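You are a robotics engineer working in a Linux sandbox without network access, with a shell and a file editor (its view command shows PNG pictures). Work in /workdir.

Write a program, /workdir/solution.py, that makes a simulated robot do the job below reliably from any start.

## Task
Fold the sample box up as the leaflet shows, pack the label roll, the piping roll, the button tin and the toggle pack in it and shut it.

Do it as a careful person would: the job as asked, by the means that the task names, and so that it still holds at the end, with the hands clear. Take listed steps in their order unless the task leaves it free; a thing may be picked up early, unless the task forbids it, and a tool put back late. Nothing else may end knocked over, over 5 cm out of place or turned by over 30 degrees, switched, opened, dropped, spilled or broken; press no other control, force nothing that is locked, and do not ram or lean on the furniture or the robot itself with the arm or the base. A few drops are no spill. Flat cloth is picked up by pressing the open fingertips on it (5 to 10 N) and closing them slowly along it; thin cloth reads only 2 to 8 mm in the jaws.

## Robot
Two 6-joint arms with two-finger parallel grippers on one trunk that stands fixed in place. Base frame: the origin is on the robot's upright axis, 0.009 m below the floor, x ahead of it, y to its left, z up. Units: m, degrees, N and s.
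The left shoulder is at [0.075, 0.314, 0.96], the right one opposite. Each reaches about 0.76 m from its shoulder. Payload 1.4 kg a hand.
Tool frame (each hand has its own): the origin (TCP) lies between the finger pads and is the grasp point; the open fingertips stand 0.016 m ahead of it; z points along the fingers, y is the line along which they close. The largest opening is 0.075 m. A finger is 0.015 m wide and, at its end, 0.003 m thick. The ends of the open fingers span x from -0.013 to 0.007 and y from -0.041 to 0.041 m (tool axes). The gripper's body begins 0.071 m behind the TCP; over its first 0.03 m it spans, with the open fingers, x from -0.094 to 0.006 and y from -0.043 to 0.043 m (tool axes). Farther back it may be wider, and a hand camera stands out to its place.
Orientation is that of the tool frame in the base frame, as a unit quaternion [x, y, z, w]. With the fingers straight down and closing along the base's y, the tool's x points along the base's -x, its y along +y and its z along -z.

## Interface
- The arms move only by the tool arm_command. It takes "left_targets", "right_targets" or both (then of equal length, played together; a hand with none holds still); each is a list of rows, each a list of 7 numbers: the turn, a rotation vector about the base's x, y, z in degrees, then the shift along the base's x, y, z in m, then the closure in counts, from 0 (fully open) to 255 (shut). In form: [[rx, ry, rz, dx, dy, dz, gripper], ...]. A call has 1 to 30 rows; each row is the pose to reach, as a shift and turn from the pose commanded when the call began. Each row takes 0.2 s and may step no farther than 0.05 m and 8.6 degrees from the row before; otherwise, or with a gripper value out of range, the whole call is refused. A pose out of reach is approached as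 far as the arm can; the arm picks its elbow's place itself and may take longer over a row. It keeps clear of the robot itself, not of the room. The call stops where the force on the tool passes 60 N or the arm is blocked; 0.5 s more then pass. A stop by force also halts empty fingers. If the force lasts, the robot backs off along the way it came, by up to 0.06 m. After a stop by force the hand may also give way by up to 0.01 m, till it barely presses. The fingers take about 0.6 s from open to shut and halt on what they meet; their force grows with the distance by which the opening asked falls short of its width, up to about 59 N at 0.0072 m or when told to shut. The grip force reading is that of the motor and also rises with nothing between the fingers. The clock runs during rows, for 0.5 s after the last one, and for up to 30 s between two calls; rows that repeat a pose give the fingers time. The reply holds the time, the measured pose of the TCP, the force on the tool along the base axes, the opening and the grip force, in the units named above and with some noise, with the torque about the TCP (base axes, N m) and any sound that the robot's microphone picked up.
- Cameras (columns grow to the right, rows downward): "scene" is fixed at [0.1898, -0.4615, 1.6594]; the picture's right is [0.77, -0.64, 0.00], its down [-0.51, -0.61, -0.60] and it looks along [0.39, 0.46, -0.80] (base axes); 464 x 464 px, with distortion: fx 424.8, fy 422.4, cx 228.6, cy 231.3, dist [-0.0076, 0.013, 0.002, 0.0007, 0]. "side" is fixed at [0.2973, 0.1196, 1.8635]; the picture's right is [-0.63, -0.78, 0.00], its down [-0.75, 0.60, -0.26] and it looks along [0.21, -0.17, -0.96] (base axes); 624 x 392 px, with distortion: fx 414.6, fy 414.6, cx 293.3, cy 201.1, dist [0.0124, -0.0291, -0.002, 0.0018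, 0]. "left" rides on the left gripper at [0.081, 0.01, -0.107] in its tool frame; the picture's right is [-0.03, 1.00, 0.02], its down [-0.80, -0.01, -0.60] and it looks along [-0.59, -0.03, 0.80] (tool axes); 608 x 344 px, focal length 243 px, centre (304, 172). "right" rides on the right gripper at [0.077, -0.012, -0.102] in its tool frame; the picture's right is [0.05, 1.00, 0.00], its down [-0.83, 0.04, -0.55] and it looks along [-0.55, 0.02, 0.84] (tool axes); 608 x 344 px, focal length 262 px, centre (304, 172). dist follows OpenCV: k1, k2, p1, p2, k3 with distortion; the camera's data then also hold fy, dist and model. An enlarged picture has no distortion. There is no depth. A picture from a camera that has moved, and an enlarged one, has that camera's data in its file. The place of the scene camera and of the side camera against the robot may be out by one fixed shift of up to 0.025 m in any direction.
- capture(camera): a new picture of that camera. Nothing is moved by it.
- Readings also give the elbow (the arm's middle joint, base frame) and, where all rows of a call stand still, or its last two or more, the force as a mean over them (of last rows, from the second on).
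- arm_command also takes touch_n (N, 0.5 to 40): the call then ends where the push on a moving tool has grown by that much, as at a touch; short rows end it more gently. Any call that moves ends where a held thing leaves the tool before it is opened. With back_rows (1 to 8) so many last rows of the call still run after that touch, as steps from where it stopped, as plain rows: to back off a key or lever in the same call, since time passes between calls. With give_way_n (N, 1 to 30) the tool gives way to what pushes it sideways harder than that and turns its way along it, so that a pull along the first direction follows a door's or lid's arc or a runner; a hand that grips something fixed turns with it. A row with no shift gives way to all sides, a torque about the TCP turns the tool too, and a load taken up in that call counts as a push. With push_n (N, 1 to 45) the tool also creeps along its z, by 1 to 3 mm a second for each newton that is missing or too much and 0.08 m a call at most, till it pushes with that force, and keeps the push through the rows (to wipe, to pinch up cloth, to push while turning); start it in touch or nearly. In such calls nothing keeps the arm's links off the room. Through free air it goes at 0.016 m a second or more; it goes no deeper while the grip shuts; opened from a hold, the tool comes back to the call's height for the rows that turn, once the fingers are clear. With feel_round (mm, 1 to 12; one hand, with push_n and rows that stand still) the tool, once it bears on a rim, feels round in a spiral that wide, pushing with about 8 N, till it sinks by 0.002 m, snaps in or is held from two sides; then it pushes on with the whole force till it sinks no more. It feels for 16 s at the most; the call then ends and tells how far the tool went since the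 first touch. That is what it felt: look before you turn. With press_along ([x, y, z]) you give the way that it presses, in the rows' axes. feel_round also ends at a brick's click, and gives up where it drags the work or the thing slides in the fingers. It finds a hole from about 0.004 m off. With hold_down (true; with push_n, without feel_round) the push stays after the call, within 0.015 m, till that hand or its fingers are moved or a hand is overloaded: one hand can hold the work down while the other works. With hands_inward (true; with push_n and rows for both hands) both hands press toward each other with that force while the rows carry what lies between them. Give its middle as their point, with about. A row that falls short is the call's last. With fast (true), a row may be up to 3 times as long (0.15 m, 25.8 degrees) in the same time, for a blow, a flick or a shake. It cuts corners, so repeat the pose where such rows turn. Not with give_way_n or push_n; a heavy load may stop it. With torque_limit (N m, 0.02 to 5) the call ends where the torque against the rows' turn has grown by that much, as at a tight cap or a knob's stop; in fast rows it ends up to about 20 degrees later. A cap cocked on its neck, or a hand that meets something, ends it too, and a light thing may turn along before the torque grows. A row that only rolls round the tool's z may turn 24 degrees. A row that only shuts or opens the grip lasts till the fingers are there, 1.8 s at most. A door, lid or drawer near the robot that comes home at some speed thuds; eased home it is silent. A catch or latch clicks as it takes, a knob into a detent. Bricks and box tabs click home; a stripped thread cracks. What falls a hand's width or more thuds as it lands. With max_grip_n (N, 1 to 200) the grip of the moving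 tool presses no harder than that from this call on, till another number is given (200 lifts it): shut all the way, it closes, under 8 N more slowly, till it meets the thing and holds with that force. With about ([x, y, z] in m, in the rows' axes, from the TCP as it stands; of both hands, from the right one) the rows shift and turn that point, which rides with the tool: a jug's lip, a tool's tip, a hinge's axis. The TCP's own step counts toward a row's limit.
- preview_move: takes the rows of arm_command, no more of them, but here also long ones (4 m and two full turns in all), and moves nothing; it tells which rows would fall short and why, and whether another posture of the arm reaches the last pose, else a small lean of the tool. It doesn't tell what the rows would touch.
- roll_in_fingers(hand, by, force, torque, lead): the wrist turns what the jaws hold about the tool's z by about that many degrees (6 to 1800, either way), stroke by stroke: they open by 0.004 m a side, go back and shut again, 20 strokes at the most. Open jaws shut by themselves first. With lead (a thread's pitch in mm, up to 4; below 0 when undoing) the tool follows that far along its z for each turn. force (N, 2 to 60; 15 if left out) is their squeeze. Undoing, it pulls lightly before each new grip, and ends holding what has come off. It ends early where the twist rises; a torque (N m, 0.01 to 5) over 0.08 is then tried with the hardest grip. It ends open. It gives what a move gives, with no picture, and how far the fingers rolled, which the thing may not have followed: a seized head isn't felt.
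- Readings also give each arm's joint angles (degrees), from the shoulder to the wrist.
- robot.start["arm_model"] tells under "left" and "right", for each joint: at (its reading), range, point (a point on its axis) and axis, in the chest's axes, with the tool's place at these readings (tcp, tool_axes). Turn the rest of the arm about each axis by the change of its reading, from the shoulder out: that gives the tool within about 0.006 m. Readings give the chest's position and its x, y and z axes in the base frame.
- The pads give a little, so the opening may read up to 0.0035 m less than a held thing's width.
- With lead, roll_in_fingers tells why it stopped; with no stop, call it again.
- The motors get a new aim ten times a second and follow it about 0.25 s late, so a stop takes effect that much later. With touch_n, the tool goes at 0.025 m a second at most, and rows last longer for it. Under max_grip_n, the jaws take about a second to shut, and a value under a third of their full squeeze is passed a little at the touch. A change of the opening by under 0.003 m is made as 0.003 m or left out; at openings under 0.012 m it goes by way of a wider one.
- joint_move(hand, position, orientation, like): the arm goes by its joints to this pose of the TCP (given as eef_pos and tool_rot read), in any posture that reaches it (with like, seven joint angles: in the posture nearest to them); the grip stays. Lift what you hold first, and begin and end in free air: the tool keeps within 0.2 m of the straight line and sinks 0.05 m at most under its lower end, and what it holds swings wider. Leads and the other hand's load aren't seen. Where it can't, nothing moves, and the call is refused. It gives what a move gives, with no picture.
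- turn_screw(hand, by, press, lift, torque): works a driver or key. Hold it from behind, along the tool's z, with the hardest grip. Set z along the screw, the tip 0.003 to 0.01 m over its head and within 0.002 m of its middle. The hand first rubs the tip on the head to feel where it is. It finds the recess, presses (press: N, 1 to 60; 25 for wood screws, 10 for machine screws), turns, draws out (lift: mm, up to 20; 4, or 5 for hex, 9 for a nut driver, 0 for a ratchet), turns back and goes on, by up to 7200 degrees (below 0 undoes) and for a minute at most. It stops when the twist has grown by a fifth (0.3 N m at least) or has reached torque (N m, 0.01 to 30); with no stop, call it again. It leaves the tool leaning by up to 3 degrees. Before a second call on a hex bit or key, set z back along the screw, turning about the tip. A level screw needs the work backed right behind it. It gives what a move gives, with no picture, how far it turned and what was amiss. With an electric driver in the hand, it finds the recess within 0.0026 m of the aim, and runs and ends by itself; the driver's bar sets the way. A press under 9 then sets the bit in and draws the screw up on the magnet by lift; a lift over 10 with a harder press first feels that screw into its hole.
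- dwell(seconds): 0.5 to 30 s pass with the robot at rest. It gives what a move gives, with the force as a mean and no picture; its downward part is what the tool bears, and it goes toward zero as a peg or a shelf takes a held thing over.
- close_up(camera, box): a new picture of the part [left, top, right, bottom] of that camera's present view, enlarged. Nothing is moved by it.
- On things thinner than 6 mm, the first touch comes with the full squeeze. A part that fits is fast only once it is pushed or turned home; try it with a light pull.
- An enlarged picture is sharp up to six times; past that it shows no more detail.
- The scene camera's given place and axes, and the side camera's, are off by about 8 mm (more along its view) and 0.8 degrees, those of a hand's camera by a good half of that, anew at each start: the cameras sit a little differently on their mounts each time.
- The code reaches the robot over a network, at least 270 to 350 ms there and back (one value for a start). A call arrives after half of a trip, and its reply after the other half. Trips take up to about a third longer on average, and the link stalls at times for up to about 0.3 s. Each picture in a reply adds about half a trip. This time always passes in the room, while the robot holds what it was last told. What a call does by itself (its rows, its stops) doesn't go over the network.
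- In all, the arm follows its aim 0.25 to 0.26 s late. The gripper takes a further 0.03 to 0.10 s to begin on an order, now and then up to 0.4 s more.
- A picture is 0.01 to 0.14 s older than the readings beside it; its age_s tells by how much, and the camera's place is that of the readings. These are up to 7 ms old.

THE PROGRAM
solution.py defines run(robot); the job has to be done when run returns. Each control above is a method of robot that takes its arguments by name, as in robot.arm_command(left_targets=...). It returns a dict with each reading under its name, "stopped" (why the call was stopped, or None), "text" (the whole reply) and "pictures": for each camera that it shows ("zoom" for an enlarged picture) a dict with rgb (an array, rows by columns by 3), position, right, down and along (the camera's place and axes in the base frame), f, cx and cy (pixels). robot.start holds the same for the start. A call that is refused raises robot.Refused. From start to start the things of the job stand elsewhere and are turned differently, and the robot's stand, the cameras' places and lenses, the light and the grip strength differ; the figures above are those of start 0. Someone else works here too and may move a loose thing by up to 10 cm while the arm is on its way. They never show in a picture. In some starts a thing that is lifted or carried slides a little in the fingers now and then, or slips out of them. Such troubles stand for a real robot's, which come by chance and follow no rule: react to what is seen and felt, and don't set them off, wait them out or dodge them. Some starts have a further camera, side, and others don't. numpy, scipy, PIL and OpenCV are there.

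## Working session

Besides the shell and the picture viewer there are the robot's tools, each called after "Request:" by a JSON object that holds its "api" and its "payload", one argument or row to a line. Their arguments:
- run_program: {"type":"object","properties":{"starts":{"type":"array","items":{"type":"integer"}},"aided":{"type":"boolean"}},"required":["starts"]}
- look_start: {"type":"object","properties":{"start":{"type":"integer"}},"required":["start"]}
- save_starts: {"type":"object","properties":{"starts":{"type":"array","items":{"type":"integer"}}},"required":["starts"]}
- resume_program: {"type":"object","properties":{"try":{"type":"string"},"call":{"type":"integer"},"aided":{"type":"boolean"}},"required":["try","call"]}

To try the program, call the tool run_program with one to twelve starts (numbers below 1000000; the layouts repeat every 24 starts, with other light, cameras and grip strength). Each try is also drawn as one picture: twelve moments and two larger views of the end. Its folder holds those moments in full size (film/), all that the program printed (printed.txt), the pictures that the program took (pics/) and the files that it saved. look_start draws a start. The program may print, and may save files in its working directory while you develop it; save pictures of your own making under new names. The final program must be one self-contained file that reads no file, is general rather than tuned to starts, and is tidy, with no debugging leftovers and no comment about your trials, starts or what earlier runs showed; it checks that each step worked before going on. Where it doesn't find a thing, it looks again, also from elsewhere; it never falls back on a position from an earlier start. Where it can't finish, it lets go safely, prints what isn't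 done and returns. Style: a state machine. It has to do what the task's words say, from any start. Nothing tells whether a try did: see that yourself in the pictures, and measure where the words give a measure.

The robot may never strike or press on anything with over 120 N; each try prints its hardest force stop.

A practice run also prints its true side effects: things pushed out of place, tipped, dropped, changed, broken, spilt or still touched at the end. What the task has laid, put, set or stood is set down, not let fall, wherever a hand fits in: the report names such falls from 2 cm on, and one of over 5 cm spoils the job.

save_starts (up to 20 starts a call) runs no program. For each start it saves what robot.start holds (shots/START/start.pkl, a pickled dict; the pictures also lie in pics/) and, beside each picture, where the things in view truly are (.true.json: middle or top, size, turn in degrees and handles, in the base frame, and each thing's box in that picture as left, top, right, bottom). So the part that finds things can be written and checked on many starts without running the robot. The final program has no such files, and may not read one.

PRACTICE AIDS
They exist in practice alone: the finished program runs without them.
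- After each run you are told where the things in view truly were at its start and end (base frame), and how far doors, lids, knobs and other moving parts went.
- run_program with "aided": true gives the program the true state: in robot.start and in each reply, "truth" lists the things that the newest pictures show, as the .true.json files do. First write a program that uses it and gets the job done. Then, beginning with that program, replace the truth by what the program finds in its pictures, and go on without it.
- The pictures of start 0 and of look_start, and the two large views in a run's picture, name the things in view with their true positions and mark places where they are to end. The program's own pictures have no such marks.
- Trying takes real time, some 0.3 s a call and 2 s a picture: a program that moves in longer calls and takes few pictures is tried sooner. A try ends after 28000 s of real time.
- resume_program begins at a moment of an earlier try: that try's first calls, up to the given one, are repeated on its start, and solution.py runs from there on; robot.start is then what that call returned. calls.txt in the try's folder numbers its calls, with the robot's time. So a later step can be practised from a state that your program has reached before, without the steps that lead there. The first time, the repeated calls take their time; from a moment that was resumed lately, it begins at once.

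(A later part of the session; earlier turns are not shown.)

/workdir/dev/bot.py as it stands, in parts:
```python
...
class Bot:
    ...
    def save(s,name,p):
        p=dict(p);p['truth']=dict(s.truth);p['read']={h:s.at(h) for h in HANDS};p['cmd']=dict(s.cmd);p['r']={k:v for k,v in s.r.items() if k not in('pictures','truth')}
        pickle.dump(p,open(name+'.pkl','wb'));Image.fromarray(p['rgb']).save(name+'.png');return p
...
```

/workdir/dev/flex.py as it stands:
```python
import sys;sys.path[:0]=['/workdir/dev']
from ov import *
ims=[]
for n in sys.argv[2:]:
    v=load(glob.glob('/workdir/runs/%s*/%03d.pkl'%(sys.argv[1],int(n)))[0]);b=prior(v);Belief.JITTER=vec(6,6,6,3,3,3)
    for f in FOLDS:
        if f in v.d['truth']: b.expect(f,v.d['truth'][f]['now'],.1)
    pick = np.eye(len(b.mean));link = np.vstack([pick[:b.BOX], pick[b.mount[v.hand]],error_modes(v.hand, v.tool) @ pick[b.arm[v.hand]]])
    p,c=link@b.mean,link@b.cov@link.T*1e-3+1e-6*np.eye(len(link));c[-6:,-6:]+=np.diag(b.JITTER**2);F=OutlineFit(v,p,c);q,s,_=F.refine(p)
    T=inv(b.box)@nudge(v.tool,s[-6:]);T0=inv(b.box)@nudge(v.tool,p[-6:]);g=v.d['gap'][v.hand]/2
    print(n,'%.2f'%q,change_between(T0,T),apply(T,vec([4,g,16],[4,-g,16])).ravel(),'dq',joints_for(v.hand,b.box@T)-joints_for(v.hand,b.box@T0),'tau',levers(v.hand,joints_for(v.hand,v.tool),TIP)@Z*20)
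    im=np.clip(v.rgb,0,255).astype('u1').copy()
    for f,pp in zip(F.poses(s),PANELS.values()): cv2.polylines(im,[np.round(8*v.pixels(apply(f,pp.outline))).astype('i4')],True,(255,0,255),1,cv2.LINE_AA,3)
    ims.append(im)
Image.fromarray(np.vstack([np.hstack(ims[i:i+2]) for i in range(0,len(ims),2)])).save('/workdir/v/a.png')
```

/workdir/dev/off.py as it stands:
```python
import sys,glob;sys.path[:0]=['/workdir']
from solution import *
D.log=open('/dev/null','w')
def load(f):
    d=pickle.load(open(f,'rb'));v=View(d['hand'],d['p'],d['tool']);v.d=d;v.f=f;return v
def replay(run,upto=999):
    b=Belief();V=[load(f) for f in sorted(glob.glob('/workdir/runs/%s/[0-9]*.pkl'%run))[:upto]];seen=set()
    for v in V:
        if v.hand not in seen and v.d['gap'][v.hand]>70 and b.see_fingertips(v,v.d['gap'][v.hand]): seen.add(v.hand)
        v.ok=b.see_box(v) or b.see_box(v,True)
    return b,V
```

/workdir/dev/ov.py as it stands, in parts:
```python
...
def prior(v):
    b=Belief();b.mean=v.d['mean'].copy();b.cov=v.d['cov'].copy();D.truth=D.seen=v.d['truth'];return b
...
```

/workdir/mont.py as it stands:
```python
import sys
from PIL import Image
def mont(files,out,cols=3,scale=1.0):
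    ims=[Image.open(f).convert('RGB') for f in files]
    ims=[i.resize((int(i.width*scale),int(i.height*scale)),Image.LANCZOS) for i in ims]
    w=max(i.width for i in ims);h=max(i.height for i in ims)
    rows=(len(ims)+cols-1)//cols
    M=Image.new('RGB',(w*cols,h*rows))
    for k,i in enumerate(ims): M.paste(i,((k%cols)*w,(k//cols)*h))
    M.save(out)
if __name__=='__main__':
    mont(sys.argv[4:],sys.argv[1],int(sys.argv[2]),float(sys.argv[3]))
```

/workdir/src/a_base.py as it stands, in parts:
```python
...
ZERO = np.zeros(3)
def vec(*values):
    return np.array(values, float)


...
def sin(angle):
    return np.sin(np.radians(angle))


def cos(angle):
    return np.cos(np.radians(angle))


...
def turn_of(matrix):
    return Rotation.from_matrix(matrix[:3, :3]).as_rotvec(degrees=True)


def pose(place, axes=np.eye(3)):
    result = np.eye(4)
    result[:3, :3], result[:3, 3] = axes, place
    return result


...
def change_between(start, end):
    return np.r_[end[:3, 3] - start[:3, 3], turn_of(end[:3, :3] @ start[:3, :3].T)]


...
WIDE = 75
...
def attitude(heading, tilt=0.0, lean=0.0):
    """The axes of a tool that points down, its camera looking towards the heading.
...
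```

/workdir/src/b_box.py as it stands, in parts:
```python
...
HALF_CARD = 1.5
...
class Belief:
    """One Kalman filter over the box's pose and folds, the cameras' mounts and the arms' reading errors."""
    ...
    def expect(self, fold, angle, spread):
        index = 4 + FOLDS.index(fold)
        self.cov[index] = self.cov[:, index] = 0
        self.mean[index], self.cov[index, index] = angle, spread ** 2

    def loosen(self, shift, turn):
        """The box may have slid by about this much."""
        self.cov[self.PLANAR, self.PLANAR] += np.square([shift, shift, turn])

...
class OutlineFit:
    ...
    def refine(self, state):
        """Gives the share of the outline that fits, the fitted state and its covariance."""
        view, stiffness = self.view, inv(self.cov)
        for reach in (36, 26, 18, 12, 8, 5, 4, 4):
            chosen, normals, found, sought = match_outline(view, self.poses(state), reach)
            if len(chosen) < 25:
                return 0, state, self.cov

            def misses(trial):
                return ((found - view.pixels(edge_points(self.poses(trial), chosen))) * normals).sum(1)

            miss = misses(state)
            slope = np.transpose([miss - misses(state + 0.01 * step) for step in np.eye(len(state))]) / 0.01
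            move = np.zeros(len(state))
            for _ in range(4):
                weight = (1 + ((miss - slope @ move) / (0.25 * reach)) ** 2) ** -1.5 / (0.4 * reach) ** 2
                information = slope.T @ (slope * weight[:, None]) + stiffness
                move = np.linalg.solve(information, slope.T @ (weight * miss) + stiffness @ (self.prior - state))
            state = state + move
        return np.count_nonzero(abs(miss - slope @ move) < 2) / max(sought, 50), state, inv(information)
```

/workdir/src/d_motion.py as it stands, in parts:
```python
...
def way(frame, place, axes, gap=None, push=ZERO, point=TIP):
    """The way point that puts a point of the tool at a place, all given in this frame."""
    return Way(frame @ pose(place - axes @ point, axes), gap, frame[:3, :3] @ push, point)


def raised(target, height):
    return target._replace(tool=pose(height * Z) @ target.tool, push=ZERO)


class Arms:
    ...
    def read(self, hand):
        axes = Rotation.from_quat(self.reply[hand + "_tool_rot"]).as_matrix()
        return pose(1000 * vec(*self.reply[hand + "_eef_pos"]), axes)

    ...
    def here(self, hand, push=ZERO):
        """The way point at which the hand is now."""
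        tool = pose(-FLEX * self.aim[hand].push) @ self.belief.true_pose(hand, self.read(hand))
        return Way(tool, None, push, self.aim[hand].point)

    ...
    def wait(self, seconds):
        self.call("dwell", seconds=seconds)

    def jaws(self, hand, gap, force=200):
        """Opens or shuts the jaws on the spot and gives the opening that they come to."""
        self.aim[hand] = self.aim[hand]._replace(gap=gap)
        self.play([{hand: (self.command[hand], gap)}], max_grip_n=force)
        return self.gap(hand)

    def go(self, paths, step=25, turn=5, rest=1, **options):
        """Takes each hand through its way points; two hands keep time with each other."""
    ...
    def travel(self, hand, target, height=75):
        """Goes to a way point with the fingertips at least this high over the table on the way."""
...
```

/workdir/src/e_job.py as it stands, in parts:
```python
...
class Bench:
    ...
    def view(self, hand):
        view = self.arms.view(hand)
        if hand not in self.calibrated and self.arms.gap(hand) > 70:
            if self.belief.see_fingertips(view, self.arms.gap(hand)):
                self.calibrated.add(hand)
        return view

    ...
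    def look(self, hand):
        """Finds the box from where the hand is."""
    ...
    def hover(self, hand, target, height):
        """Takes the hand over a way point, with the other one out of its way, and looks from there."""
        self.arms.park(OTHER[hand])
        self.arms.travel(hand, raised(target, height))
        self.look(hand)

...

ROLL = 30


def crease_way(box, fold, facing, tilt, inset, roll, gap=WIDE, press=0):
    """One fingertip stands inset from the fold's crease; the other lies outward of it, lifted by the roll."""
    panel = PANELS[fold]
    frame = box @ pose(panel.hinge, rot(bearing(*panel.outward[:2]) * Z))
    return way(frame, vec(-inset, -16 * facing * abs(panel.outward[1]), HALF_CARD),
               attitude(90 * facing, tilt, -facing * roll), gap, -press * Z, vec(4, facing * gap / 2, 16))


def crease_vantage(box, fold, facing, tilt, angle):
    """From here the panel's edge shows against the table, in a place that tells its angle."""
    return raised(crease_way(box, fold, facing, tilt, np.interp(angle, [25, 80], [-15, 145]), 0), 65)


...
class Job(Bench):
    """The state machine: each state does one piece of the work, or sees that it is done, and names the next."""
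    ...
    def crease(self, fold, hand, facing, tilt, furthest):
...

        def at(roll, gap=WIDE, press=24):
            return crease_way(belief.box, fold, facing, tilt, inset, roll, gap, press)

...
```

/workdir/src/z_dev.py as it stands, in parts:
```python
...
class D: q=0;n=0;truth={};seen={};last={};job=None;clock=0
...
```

View /workdir/v/a.png

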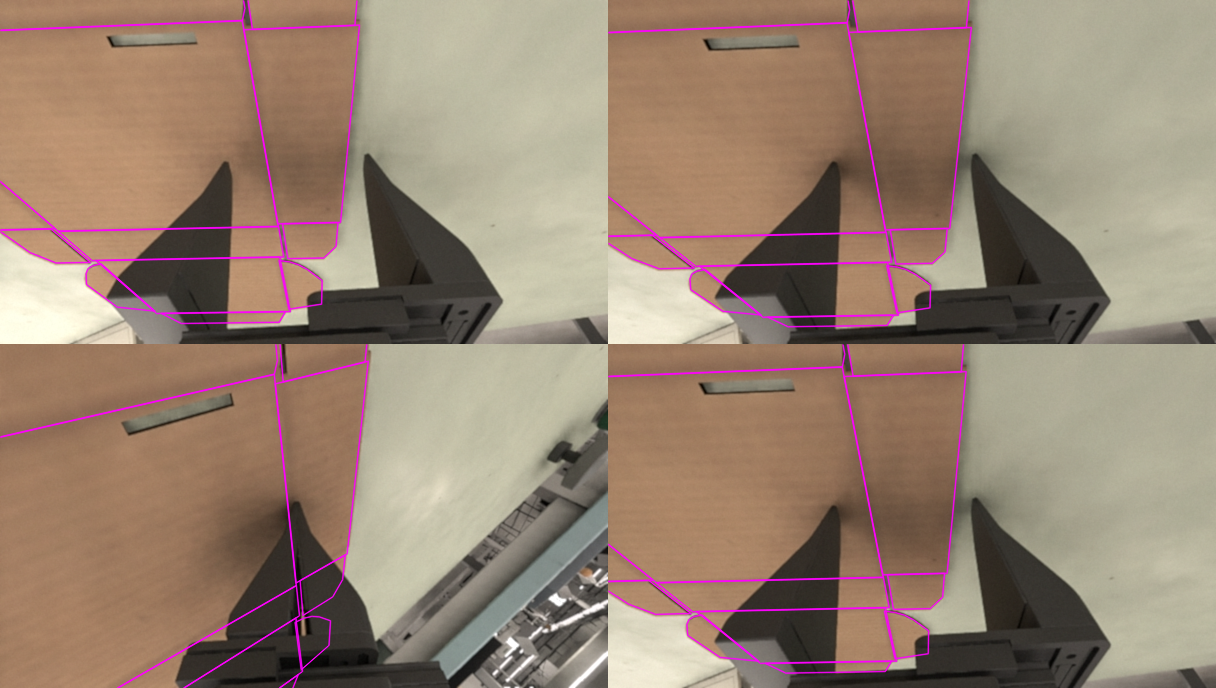

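```bash
cd /workdir && sed -i 's|cat src/z_dev.py;|cat src/z_dev.py src/z_exp.py;|' build && cat > src/z_exp.py <<'E'
def zoom(self,hand,box):
    D.n+=1;r=self.arms.robot.close_up(camera=hand,box=box);Image.fromarray(r['pictures']['zoom']['rgb']).save('z%03d.png'%D.n)
def exp(self):
    arms,belief,hand=self.arms,self.belief,'left'
    at=lambda roll,gap=WIDE,press=24:crease_way(belief.box,'left side',-1,8,19.5,roll,gap,press)
    self.hover(hand,at(0,press=0),65)
    arms.go({hand:[raised(at(-3),12)]});arms.go({hand:[at(-1,press=0),at(-1,press=4),at(-4)]},step=6)
    for g in(70,66,62,58):
        arms.go({hand:[at(-4,g)]},max_grip_n=200);print(arms.reply['left_finger_force'],arms.reply['left_contact_force'],arms.reply['left_wrist_torque'],file=D.log);zoom(self,hand,[330,125,410,185])
Job.exp=exp
E
./build "resume='054_start4/state51',state='exp'"
```

```text
(no output)
```

Request:
{"api": "resume_program", "payload": {
  "try": "054_start4",
  "call": 51,
  "aided": true
}}

```text
start 4: the program ran to its end; ended at 169 s after 12 calls; force stops 0; side effects: trim box is still touched; trim box left side is still touched; picture: runs/056_start4/film.png
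truly, at the start (base frame, m): sample box middle [0.449, 0.05, 0.732], turned -105.0 degrees; label roll middle [0.387, -0.375, 0.741]; sample box inside top [0.451, 0.049, 0.734], turned -105.0 degrees; piping roll middle [0.368, -0.205, 0.741]; button tin middle [0.266, 0.217, 0.741], turned 17.0 degrees; toggle pack middle [0.411, 0.26, 0.741], turned 160.0 degrees; sample box right side middle [0.421, -0.057, 0.732], turned to 0.0 degrees (shut 90.0, open 0.0); sample box right front ear middle [0.326, -0.031, 0.732], turned to -0.0 degrees (shut 90.0, open 0.0); sample box inner wall middle [0.305, 0.088, 0.732], turned to 0.0 degrees (shut 90.0, open 0.0); sample box left front ear middle [0.383, 0.181, 0.732], turned to -0.0 degrees (shut 90.0, open 0.0); sample box wall top middle [0.331, 0.081, 0.732], turned to -0.0 degrees (shut 90.0, open 0.0); sample box front wall middle [0.357, 0.074, 0.732], turned to -0.0 degrees (shut 90.0, open 0.0); sample box right back ear middle [0.512, -0.081, 0.732], turned to 0.0 degrees (shut 90.0, open 0.0); sample box left side middle [0.477, 0.156, 0.732], turned to 0.0 degrees (shut 90.0, open 0.0); sample box right lid wing middle [0.605, -0.095, 0.732], turned to 0.0 degrees (shut 90.0, open 0.0); sample box back wall middle [0.541, 0.025, 0.732], turned to -0.0 degrees (shut 90.0, open 0.0)
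truly, at the end (base frame, m): sample box middle [0.449, 0.05, 0.732], turned -105.0 degrees; label roll middle [0.387, -0.375, 0.741]; sample box inside top [0.451, 0.05, 0.734], turned -105.0 degrees; piping roll middle [0.451, -0.298, 0.741]; button tin middle [0.285, 0.362, 0.741], turned 115.0 degrees; toggle pack middle [0.408, 0.364, 0.741], turned -169.0 degrees; sample box left side middle [0.477, 0.157, 0.732], turned to -0.0 degrees (shut 90.0, open 0.0); sample box left back ear middle [0.569, 0.132, 0.733], turned to 0.0 degrees (shut 90.0, open 0.0); sample box left front ear middle [0.383, 0.181, 0.733], turned to 0.0 degrees (shut 90.0, open 0.0); sample box front wall middle [0.357, 0.074, 0.733], turned to 0.0 degrees (shut 90.0, open 0.0); sample box back wall middle [0.541, 0.026, 0.732], turned to 0.0 degrees (shut 90.0, open 0.0); sample box wall top middle [0.331, 0.081, 0.733], turned to -0.0 degrees (shut 90.0, open 0.0); sample box inner wall middle [0.305, 0.088, 0.733], turned to -0.0 degrees (shut 90.0, open 0.0); sample box left lid wing middle [0.657, 0.098, 0.732], turned to 0.0 degrees (shut 90.0, open 0.0); sample box lid middle [0.628, 0.002, 0.733], turned to -0.0 degrees (shut 90.0, open 0.0); sample box right side middle [0.421, -0.056, 0.733], turned to -0.0 degrees (shut 90.0, open 0.0)
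truly, parts that move: sample box right side turns from 90 (shut) to 0 (open) degrees: 0 at the start, 0 to 0 on the way, -0 at the end; sample box right front ear turns from 90 (shut) to 0 (open) degrees: -0 at the start, -0 to -0 on the way, -0 at the end; sample box inner wall turns from 90 (shut) to 0 (open) degrees: 0 at the start, 0 to 0 on the way, -0 at the end; sample box left front ear turns from 90 (shut) to 0 (open) degrees: -0 at the start, -0 to -0 on the way, 0 at the end; sample box wall top turns from 90 (shut) to 0 (open) degrees: -0 at the start, -0 to -0 on the way, -0 at the end; sample box front wall turns from 90 (shut) to 0 (open) degrees: -0 at the start, -0 to -0 on the way, 0 at the end; sample box right back ear turns from 90 (shut) to 0 (open) degrees: 0 at the start, 0 to 0 on the way, 0 at the end; sample box left side turns from 90 (shut) to 0 (open) degrees: 0 at the start, 0 to 0 on the way, -0 at the end
```

```bash
cd /workdir && ./lg; python3 mont.py v/a.png 4 0.6 $(./last)/z*.png
```

```text
== exp 51 t152
53 SEE l q1.00 moved [-1 -1 1] err [-12 -3 0 0]
55 exp:4 l[-71 -5 2] g75 F[0 0 -24]
56 exp:6 l[-72 -5 2] g71 F[0 0 -24]
4.4 [-0.1, -0.3, 28.5] [-0.22, 0.19, 0.0]
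58 exp:6 l[-71 -5 2] g67 F[0 0 -24]
5.3 [-2.4, 0.2, 29.0] [-0.27, 0.12, 0.03]
60 exp:6 l[-73 -5 3] g63 F[0 0 -24]
4.6 [2.0, -1.5, 26.6] [-0.12, 0.17, 0.0]
62 exp:6 l[-74 -3 3] g60 F[0 0 -24]
5.9 [-1.1, 1.4, 28.6] [-0.37, 0.22, -0.02]
== None 63 t169
```

View /workdir/v/a.png

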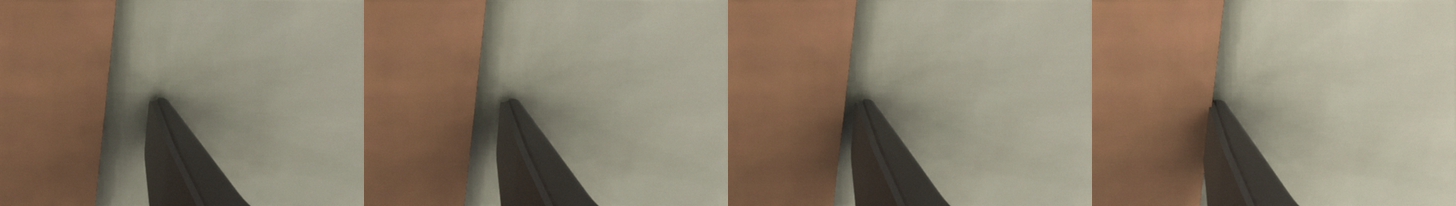

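```bash
cd /workdir && cat > src/z_exp.py <<'E'
def zoom(self,hand,box):
    D.n+=1;r=self.arms.robot.close_up(camera=hand,box=box);Image.fromarray(r['pictures']['zoom']['rgb']).save('z%03d.png'%D.n)
def exp(self):
    arms,belief,hand=self.arms,self.belief,'left'
    at=lambda roll,gap=WIDE,press=24:crease_way(belief.box,'left side',-1,8,19.5,roll,gap,press)
    arms.travel('right',way(belief.box,vec(-95,-150,25),attitude(-25,0,0),WIDE)) if 0 else 0
    def rep(): print(arms.reply['left_finger_force'],arms.reply['left_contact_force'],arms.reply['left_wrist_torque'],turn_of(inv(belief.box)@arms.here(hand).tool@pose(ZERO,attitude(90).T)),file=D.log);zoom(self,hand,[315,125,395,185]);arms.view(hand)
    for g in(54,50):
        arms.go({hand:[at(-4,g)]},max_grip_n=200);rep()
    for r in(2,10):
        arms.go({hand:[at(r,50)]},turn=2);rep()
Job.exp=exp
E
./build "resume='056_start4/state63',state='exp'"
```

```text
(no output)
```

Request:
{"api": "resume_program", "payload": {
  "try": "056_start4",
  "call": 63,
  "aided": true
}}

```text
start 4: the program ran to its end; ended at 181 s after 12 calls; force stops 0; side effects: trim box is still touched; picture: runs/057_start4/film.png
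truly, at the start (base frame, m): sample box middle [0.449, 0.05, 0.732], turned -105.0 degrees; label roll middle [0.387, -0.375, 0.741]; sample box inside top [0.451, 0.049, 0.734], turned -105.0 degrees; piping roll middle [0.368, -0.205, 0.741]; button tin middle [0.266, 0.217, 0.741], turned 17.0 degrees; toggle pack middle [0.411, 0.26, 0.741], turned 160.0 degrees; sample box right side middle [0.421, -0.057, 0.732], turned to 0.0 degrees (shut 90.0, open 0.0); sample box right front ear middle [0.326, -0.031, 0.732], turned to -0.0 degrees (shut 90.0, open 0.0); sample box inner wall middle [0.305, 0.088, 0.732], turned to 0.0 degrees (shut 90.0, open 0.0); sample box left front ear middle [0.383, 0.181, 0.732], turned to -0.0 degrees (shut 90.0, open 0.0); sample box wall top middle [0.331, 0.081, 0.732], turned to -0.0 degrees (shut 90.0, open 0.0); sample box front wall middle [0.357, 0.074, 0.732], turned to -0.0 degrees (shut 90.0, open 0.0); sample box right back ear middle [0.512, -0.081, 0.732], turned to 0.0 degrees (shut 90.0, open 0.0); sample box left side middle [0.477, 0.156, 0.732], turned to 0.0 degrees (shut 90.0, open 0.0); sample box right lid wing middle [0.605, -0.095, 0.732], turned to 0.0 degrees (shut 90.0, open 0.0); sample box back wall middle [0.541, 0.025, 0.732], turned to -0.0 degrees (shut 90.0, open 0.0)
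truly, at the end (base frame, m): sample box middle [0.449, 0.049, 0.732], turned -105.0 degrees; label roll middle [0.387, -0.375, 0.741]; sample box inside top [0.451, 0.049, 0.734], turned -105.0 degrees; piping roll middle [0.451, -0.298, 0.741]; button tin middle [0.285, 0.362, 0.741], turned 115.0 degrees; toggle pack middle [0.408, 0.364, 0.741], turned -169.0 degrees; sample box left side middle [0.477, 0.156, 0.733], turned to 0.0 degrees (shut 90.0, open 0.0); sample box left back ear middle [0.569, 0.131, 0.733], turned to 0.0 degrees (shut 90.0, open 0.0); sample box left front ear middle [0.383, 0.181, 0.733], turned to 0.0 degrees (shut 90.0, open 0.0); sample box back wall middle [0.541, 0.025, 0.732], turned to 0.0 degrees (shut 90.0, open 0.0); sample box front wall middle [0.357, 0.074, 0.733], turned to 0.0 degrees (shut 90.0, open 0.0); sample box wall top middle [0.331, 0.081, 0.733], turned to 0.0 degrees (shut 90.0, open 0.0); sample box inner wall middle [0.305, 0.088, 0.733], turned to -0.0 degrees (shut 90.0, open 0.0); sample box left lid wing middle [0.656, 0.098, 0.733], turned to 0.0 degrees (shut 90.0, open 0.0); sample box lid middle [0.628, 0.002, 0.733], turned to 0.0 degrees (shut 90.0, open 0.0); sample box right side middle [0.421, -0.057, 0.733], turned to -0.0 degrees (shut 90.0, open 0.0)
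truly, parts that move: sample box right side turns from 90 (shut) to 0 (open) degrees: 0 at the start, 0 to 0 on the way, -0 at the end; sample box right front ear turns from 90 (shut) to 0 (open) degrees: -0 at the start, -0 to -0 on the way, -0 at the end; sample box inner wall turns from 90 (shut) to 0 (open) degrees: 0 at the start, 0 to 0 on the way, -0 at the end; sample box left front ear turns from 90 (shut) to 0 (open) degrees: -0 at the start, -0 to -0 on the way, 0 at the end; sample box wall top turns from 90 (shut) to 0 (open) degrees: -0 at the start, -0 to -0 on the way, 0 at the end; sample box front wall turns from 90 (shut) to 0 (open) degrees: -0 at the start, -0 to -0 on the way, 0 at the end; sample box right back ear turns from 90 (shut) to 0 (open) degrees: 0 at the start, 0 to 0 on the way, 0 at the end; sample box left side turns from 90 (shut) to 0 (open) degrees: 0 at the start, 0 to 7.5 on the way, 0 at the end
```

```bash
cd /workdir && ./lg; python3 mont.py v/a.png 4 0.6 $(./last)/z*.png
```

```text
== exp 63 t169
64 exp:6 l[-77 -5 2] g56 F[0 0 -24]
9.7 [0.5, 2.0, 28.2] [-0.73, 0.28, -0.03] [6.8 -2.1 0.1]
67 exp:6 l[-80 -4 2] g52 F[0 0 -24]
8.9 [-0.8, 2.2, 28.3] [-0.71, 0.24, -0.03] [6.9 -1.8 0.2]
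70 exp:8 l[-80 -3 3] g52 F[0 0 -24] | ls=7
7.7 [-1.5, 3.4, 28.5] [-0.78, 0.3, -0.02] [6.8 3.7 -0.2]
73 exp:8 l[-78 -3 4] g49 F[0 0 -24] | ls=0
0.1 [-0.3, 1.3, 26.1] [-0.58, 0.26, -0.07] [6.9 11.9 -1.2]
== None 75 t179
```

View /workdir/v/a.png

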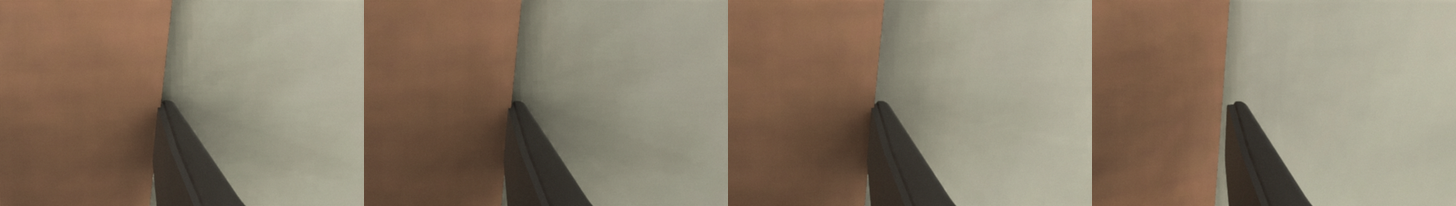

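```bash
cd /workdir && : > src/z_exp.py
python3 - <<'E'
s=open('/workdir/src/e_job.py').read()
s=s.replace("        arms.view(hand)\n","")
s=s.replace("def crease_way(box, fold, facing, tilt, inset, roll, gap=WIDE, press=0):","def crease_way(box, fold, facing, tilt, inset, roll, gap=WIDE, press=0, shove=0):").replace("gap, -press * Z, vec(4, facing","gap, vec(-shove, 0, -press), vec(4, facing")
i=s.index("        def at(roll, gap=WIDE, press=24)")
s=s[:i]+'''        def at(roll, gap=WIDE, press=0, shove=0):
            return crease_way(belief.box, fold, facing, tilt, inset, roll, gap, press, shove)

        def vantage():
            return crease_vantage(belief.box, fold, facing, tilt, belief.angle(fold))

        if norm(change_between(arms.here(hand).tool, vantage().tool)) > 40:
            self.hover(hand, vantage(), 0)
        angle = belief.angle(fold)
        upright = angle > 52
        tip_over = upright and furthest > 95 + ROLL
        inset = min(67 - length * cos(angle), 0.72 * length * sin(furthest - ROLL) / sin(ROLL) if tip_over else 35)
        span = inset + length * cos(min(angle, 90)) + 2
        arms.go({hand: [raised(at(-3), height) for height in (60, length * sin(angle) + 12)]})
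        arms.go({hand: [at(-2), at(-2, press=4), at(-4, press=20), at(-4, span, PRESS)]}, step=6)
        gap = arms.jaws(hand, 0, 8)
        height = length if upright else length * sin(angle)
        rolls = np.linspace(-4, ROLL, 9)
        gaps = inset * cos(rolls) + np.sqrt(np.maximum(0, length ** 2 - (height + inset * sin(abs(rolls))) ** 2))
        belief.loosen(4, 2)
        belief.expect(fold, 0.58 * furthest if upright else np.interp(angle, [0, 22, 35], [20, 38, 70]), 10)
        arms.go({hand: [at(*step, PRESS, 6)._replace(gap=0) for step in zip(rolls, gaps)]}, turn=3)
        if tip_over:
            tight = (gap - HALF_CARD) * sin(furthest) / sin(furthest - ROLL) + HALF_CARD
            arms.aim[hand] = arms.aim[hand]._replace(gap=arms.gap(hand) - 1)
            arms.go({hand: [at(ROLL, step, PRESS, 7) for step in np.linspace(arms.gap(hand), tight, 6)[1:]]}, max_grip_n=20)
        arms.wait(5)
        arms.aim[hand] = arms.aim[hand]._replace(gap=arms.gap(hand))
        opening = [at(ROLL, *step) for step in np.linspace((arms.gap(hand), PRESS), (WIDE, 15), 6)[1:]]
        arms.go({hand: [*opening, at(ROLL - 4), raised(at(10), 25), raised(at(0), 60), vantage()]}, max_grip_n=200)
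        self.look(hand)


'''
s=s.replace("ROLL = 30\n","ROLL, PRESS = 30, 34\n")
open('/workdir/src/e_job.py','w').write(s)
s=open('/workdir/src/b_box.py').read()
s=s.replace('''        view, stiffness = self.view, inv(self.cov)
''','''        view, stiffness, prior = self.view, inv(self.cov), self.prior.copy()
        prior[4:Belief.BOX] = state[4:Belief.BOX]
''').replace("stiffness @ (self.prior - state)","stiffness @ (prior - state)")
open('/workdir/src/b_box.py','w').write(s)
E
./build "resume='054_start4/state51',ticks=8";python3 dev/ov.py 055 73 83 93 054:67 054:76
```

```text
73 SEE l  q0.99 moved [-1 -1  0] err [-10  -2  -1  -1]
83 SEE l  q1.00 moved [-4  1  0] err [-10  -3  -1  -1]
93 SEE l  q0.99 moved [-4  1  0] err [-10  -4  -1  -1]
67 SEE l  q1.00 moved [15  2  0] err [-12  -6   0   0]
76 SEE l  q1.00 moved [2 1 0] err [-11  -5   0  -1]
```

Request:
{"api": "resume_program", "payload": {
  "try": "054_start4",
  "call": 51,
  "aided": true
}}

```text
start 4: the program ran to its end; ended at 401 s after 63 calls; force stops 0; side effects: none; picture: runs/058_start4/film.png
truly, at the start (base frame, m): sample box middle [0.449, 0.05, 0.732], turned -105.0 degrees; label roll middle [0.387, -0.375, 0.741]; sample box inside top [0.451, 0.049, 0.734], turned -105.0 degrees; piping roll middle [0.368, -0.205, 0.741]; button tin middle [0.266, 0.217, 0.741], turned 17.0 degrees; toggle pack middle [0.411, 0.26, 0.741], turned 160.0 degrees; sample box right side middle [0.421, -0.057, 0.732], turned to 0.0 degrees (shut 90.0, open 0.0); sample box right front ear middle [0.326, -0.031, 0.732], turned to -0.0 degrees (shut 90.0, open 0.0); sample box inner wall middle [0.305, 0.088, 0.732], turned to 0.0 degrees (shut 90.0, open 0.0); sample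 box left front ear middle [0.383, 0.181, 0.732], turned to -0.0 degrees (shut 90.0, open 0.0); sample box wall top middle [0.331, 0.081, 0.732], turned to -0.0 degrees (shut 90.0, open 0.0); sample box front wall middle [0.357, 0.074, 0.732], turned to -0.0 degrees (shut 90.0, open 0.0); sample box right back ear middle [0.512, -0.081, 0.732], turned to 0.0 degrees (shut 90.0, open 0.0); sample box left side middle [0.477, 0.156, 0.732], turned to 0.0 degrees (shut 90.0, open 0.0); sample box right lid wing middle [0.605, -0.095, 0.732], turned to 0.0 degrees (shut 90.0, open 0.0); sample box back wall middle [0.541, 0.025, 0.732], turned to -0.0 degrees (shut 90.0, open 0.0)
truly, at the end (base frame, m): sample box middle [0.448, 0.047, 0.733], turned -105.0 degrees; label roll middle [0.387, -0.375, 0.741]; sample box inside top [0.449, 0.046, 0.734], turned -105.0 degrees; piping roll middle [0.451, -0.298, 0.741]; button tin middle [0.285, 0.362, 0.741], turned 115.0 degrees; toggle pack middle [0.408, 0.364, 0.741], turned -169.0 degrees; sample box right side middle [0.419, -0.06, 0.733], turned to 0.0 degrees (shut 90.0, open 0.0); sample box right back ear middle [0.511, -0.084, 0.733], turned to 0.0 degrees (shut 90.0, open 0.0); sample box right front ear middle [0.325, -0.034, 0.733], turned to 0.0 degrees (shut 90.0, open 0.0); sample box front wall middle [0.356, 0.071, 0.733], turned to 0.1 degrees (shut 90.0, open 0.0); sample box back wall middle [0.54, 0.022, 0.733], turned to 0.0 degrees (shut 90.0, open 0.0); sample box wall top middle [0.33, 0.078, 0.733], turned to -0.0 degrees (shut 90.0, open 0.0); sample box right lid wing middle [0.604, -0.098, 0.733], turned to 0.0 degrees (shut 90.0, open 0.0); sample box inner wall middle [0.304, 0.085,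 0.733], turned to -0.0 degrees (shut 90.0, open 0.0); sample box left side middle [0.471, 0.134, 0.756], turned to 82.2 degrees (shut 90.0, open 0.0); sample box lid middle [0.627, -0.001, 0.733], turned to -0.0 degrees (shut 90.0, open 0.0)
truly, parts that move: sample box right side turns from 90 (shut) to 0 (open) degrees: 0 at the start, 0 to 0 on the way, 0 at the end; sample box right front ear turns from 90 (shut) to 0 (open) degrees: -0 at the start, -0 to -0 on the way, 0 at the end; sample box inner wall turns from 90 (shut) to 0 (open) degrees: 0 at the start, 0 to 0 on the way, -0 at the end; sample box left front ear turns from 90 (shut) to 0 (open) degrees: -0 at the start, -19 to -0 on the way, -7.5 at the end; sample box wall top turns from 90 (shut) to 0 (open) degrees: -0 at the start, -0 to -0 on the way, -0 at the end; sample box front wall turns from 90 (shut) to 0 (open) degrees: -0 at the start, -0 to 0.1 on the way, 0.1 at the end; sample box right back ear turns from 90 (shut) to 0 (open) degrees: 0 at the start, 0 to 0 on the way, 0 at the end; sample box left side turns from 90 (shut) to 0 (open) degrees: 0 at the start, 0 to 143.7 on the way, 82.2 at the end
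```

```bash
cd /workdir; ./lg | grep -v 'crease:18'
```

```text
== fold_sides 51 t152
53 SEE l q0.99 moved [-1 -1 1] err [-12 -3 1 -1]
55 crease:19 l[-72 -6 -2] g69 F[0 0 -34]
56 crease:20 l[-71 -6 -1] g61 F[0 0 -34]
57 crease:26 l[-67 -4 -3] g53 F[6 0 -34] | ls=40
59 crease:34 l[-103 1 66] g75 | ls=19
60 SEE l q1.00 moved [0 -1 0] err [-10 -3 0 -1]
== fold_sides 60 t184
62 crease:19 l[-69 -9 -2] g70 F[0 0 -34]
63 crease:20 l[-69 -9 -2] g70 F[0 0 -34]
64 crease:26 l[-68 -6 -3] g47 F[6 0 -34] | ls=60
66 crease:34 l[-72 0 68] g75 | ls=33
67 SEE l q0.99 moved [0 -1 0] err [-9 -2 -1 -1]
== fold_sides 67 t213
69 crease:19 l[-64 -8 -2] g71 F[0 0 -34]
70 crease:20 l[-64 -8 -2] g71 F[0 0 -34]
71 crease:26 l[-47 -5 -9] g13 F[6 0 -34] | ls=135
72 crease:31 | lbe=-2 lfe=-2
73 crease:34 l[15 -1 66] g75 | ls=79 box[448 47 732 -105 0]
74 SEE l q0.90 moved [-3 0 0] err [-9 -4 0 0]
== fold_sides 74 t243
76 SEE l q0.98 moved [-1 -1 0] err [-9 -5 1 0]
78 crease:19 l[-35 -8 -2] g70 F[0 0 -34]
79 crease:20 l[-35 -8 -2] g70 F[0 0 -34]
80 crease:26 l[-23 -4 -4] g32 F[6 0 -34] | lbe=-19 lfe=-19 ls=144
81 crease:30 l[-31 -1 5] g43 F[7 0 -34] | lbe=-8 lfe=-8 ls=122
83 crease:34 l[56 -1 66] g75 | ls=82
84 SEE l q0.98 moved [-1 0 0] err [-8 -4 0 -1] lfe+8 lbe+8
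== fold_sides 84 t279
86 SEE l q0.95 moved [1 0 -1] err [-9 -3 -1 -1]
88 crease:19 l[72 -8 -2] g70 F[0 0 -34]
89 crease:20 l[71 -8 -2] g67 F[0 0 -34]
90 crease:26 l[38 -12 -15] g0 F[-6 0 -34]
93 SEE l q0.96 moved [0 1 0] err [-9 -3 -1 0]
== fold_sides 93 t313
95 crease:19 l[72 -10 -2] g71 F[0 0 -34]
96 crease:20 l[71 -10 -2] g67 F[0 0 -34]
97 crease:26 l[44 -13 -12] g15 F[-6 0 -34]
100 SEE l q0.97 moved [1 1 0] err [-10 -3 -1 -1]
== fold_sides 100 t342
102 crease:19 l[72 -8 -2] g70 F[0 0 -34]
103 crease:20 l[71 -8 -2] g67 F[0 0 -34]
104 crease:26 l[43 -13 -13] g9 F[-6 0 -34]
107 SEE l q0.97 moved [0 0 0] err [-10 -3 -1 -1]
== fold_sides 107 t371
109 crease:19 l[69 -11 -2] g71 F[0 0 -34]
110 crease:20 l[69 -11 -2] g68 F[0 0 -34]
111 crease:26 l[41 -14 -12] g13 F[-6 0 -34]
114 SEE l q0.97 moved [0 0 0] err [-10 -3 -1 -1]
== end fold_sides 114
```

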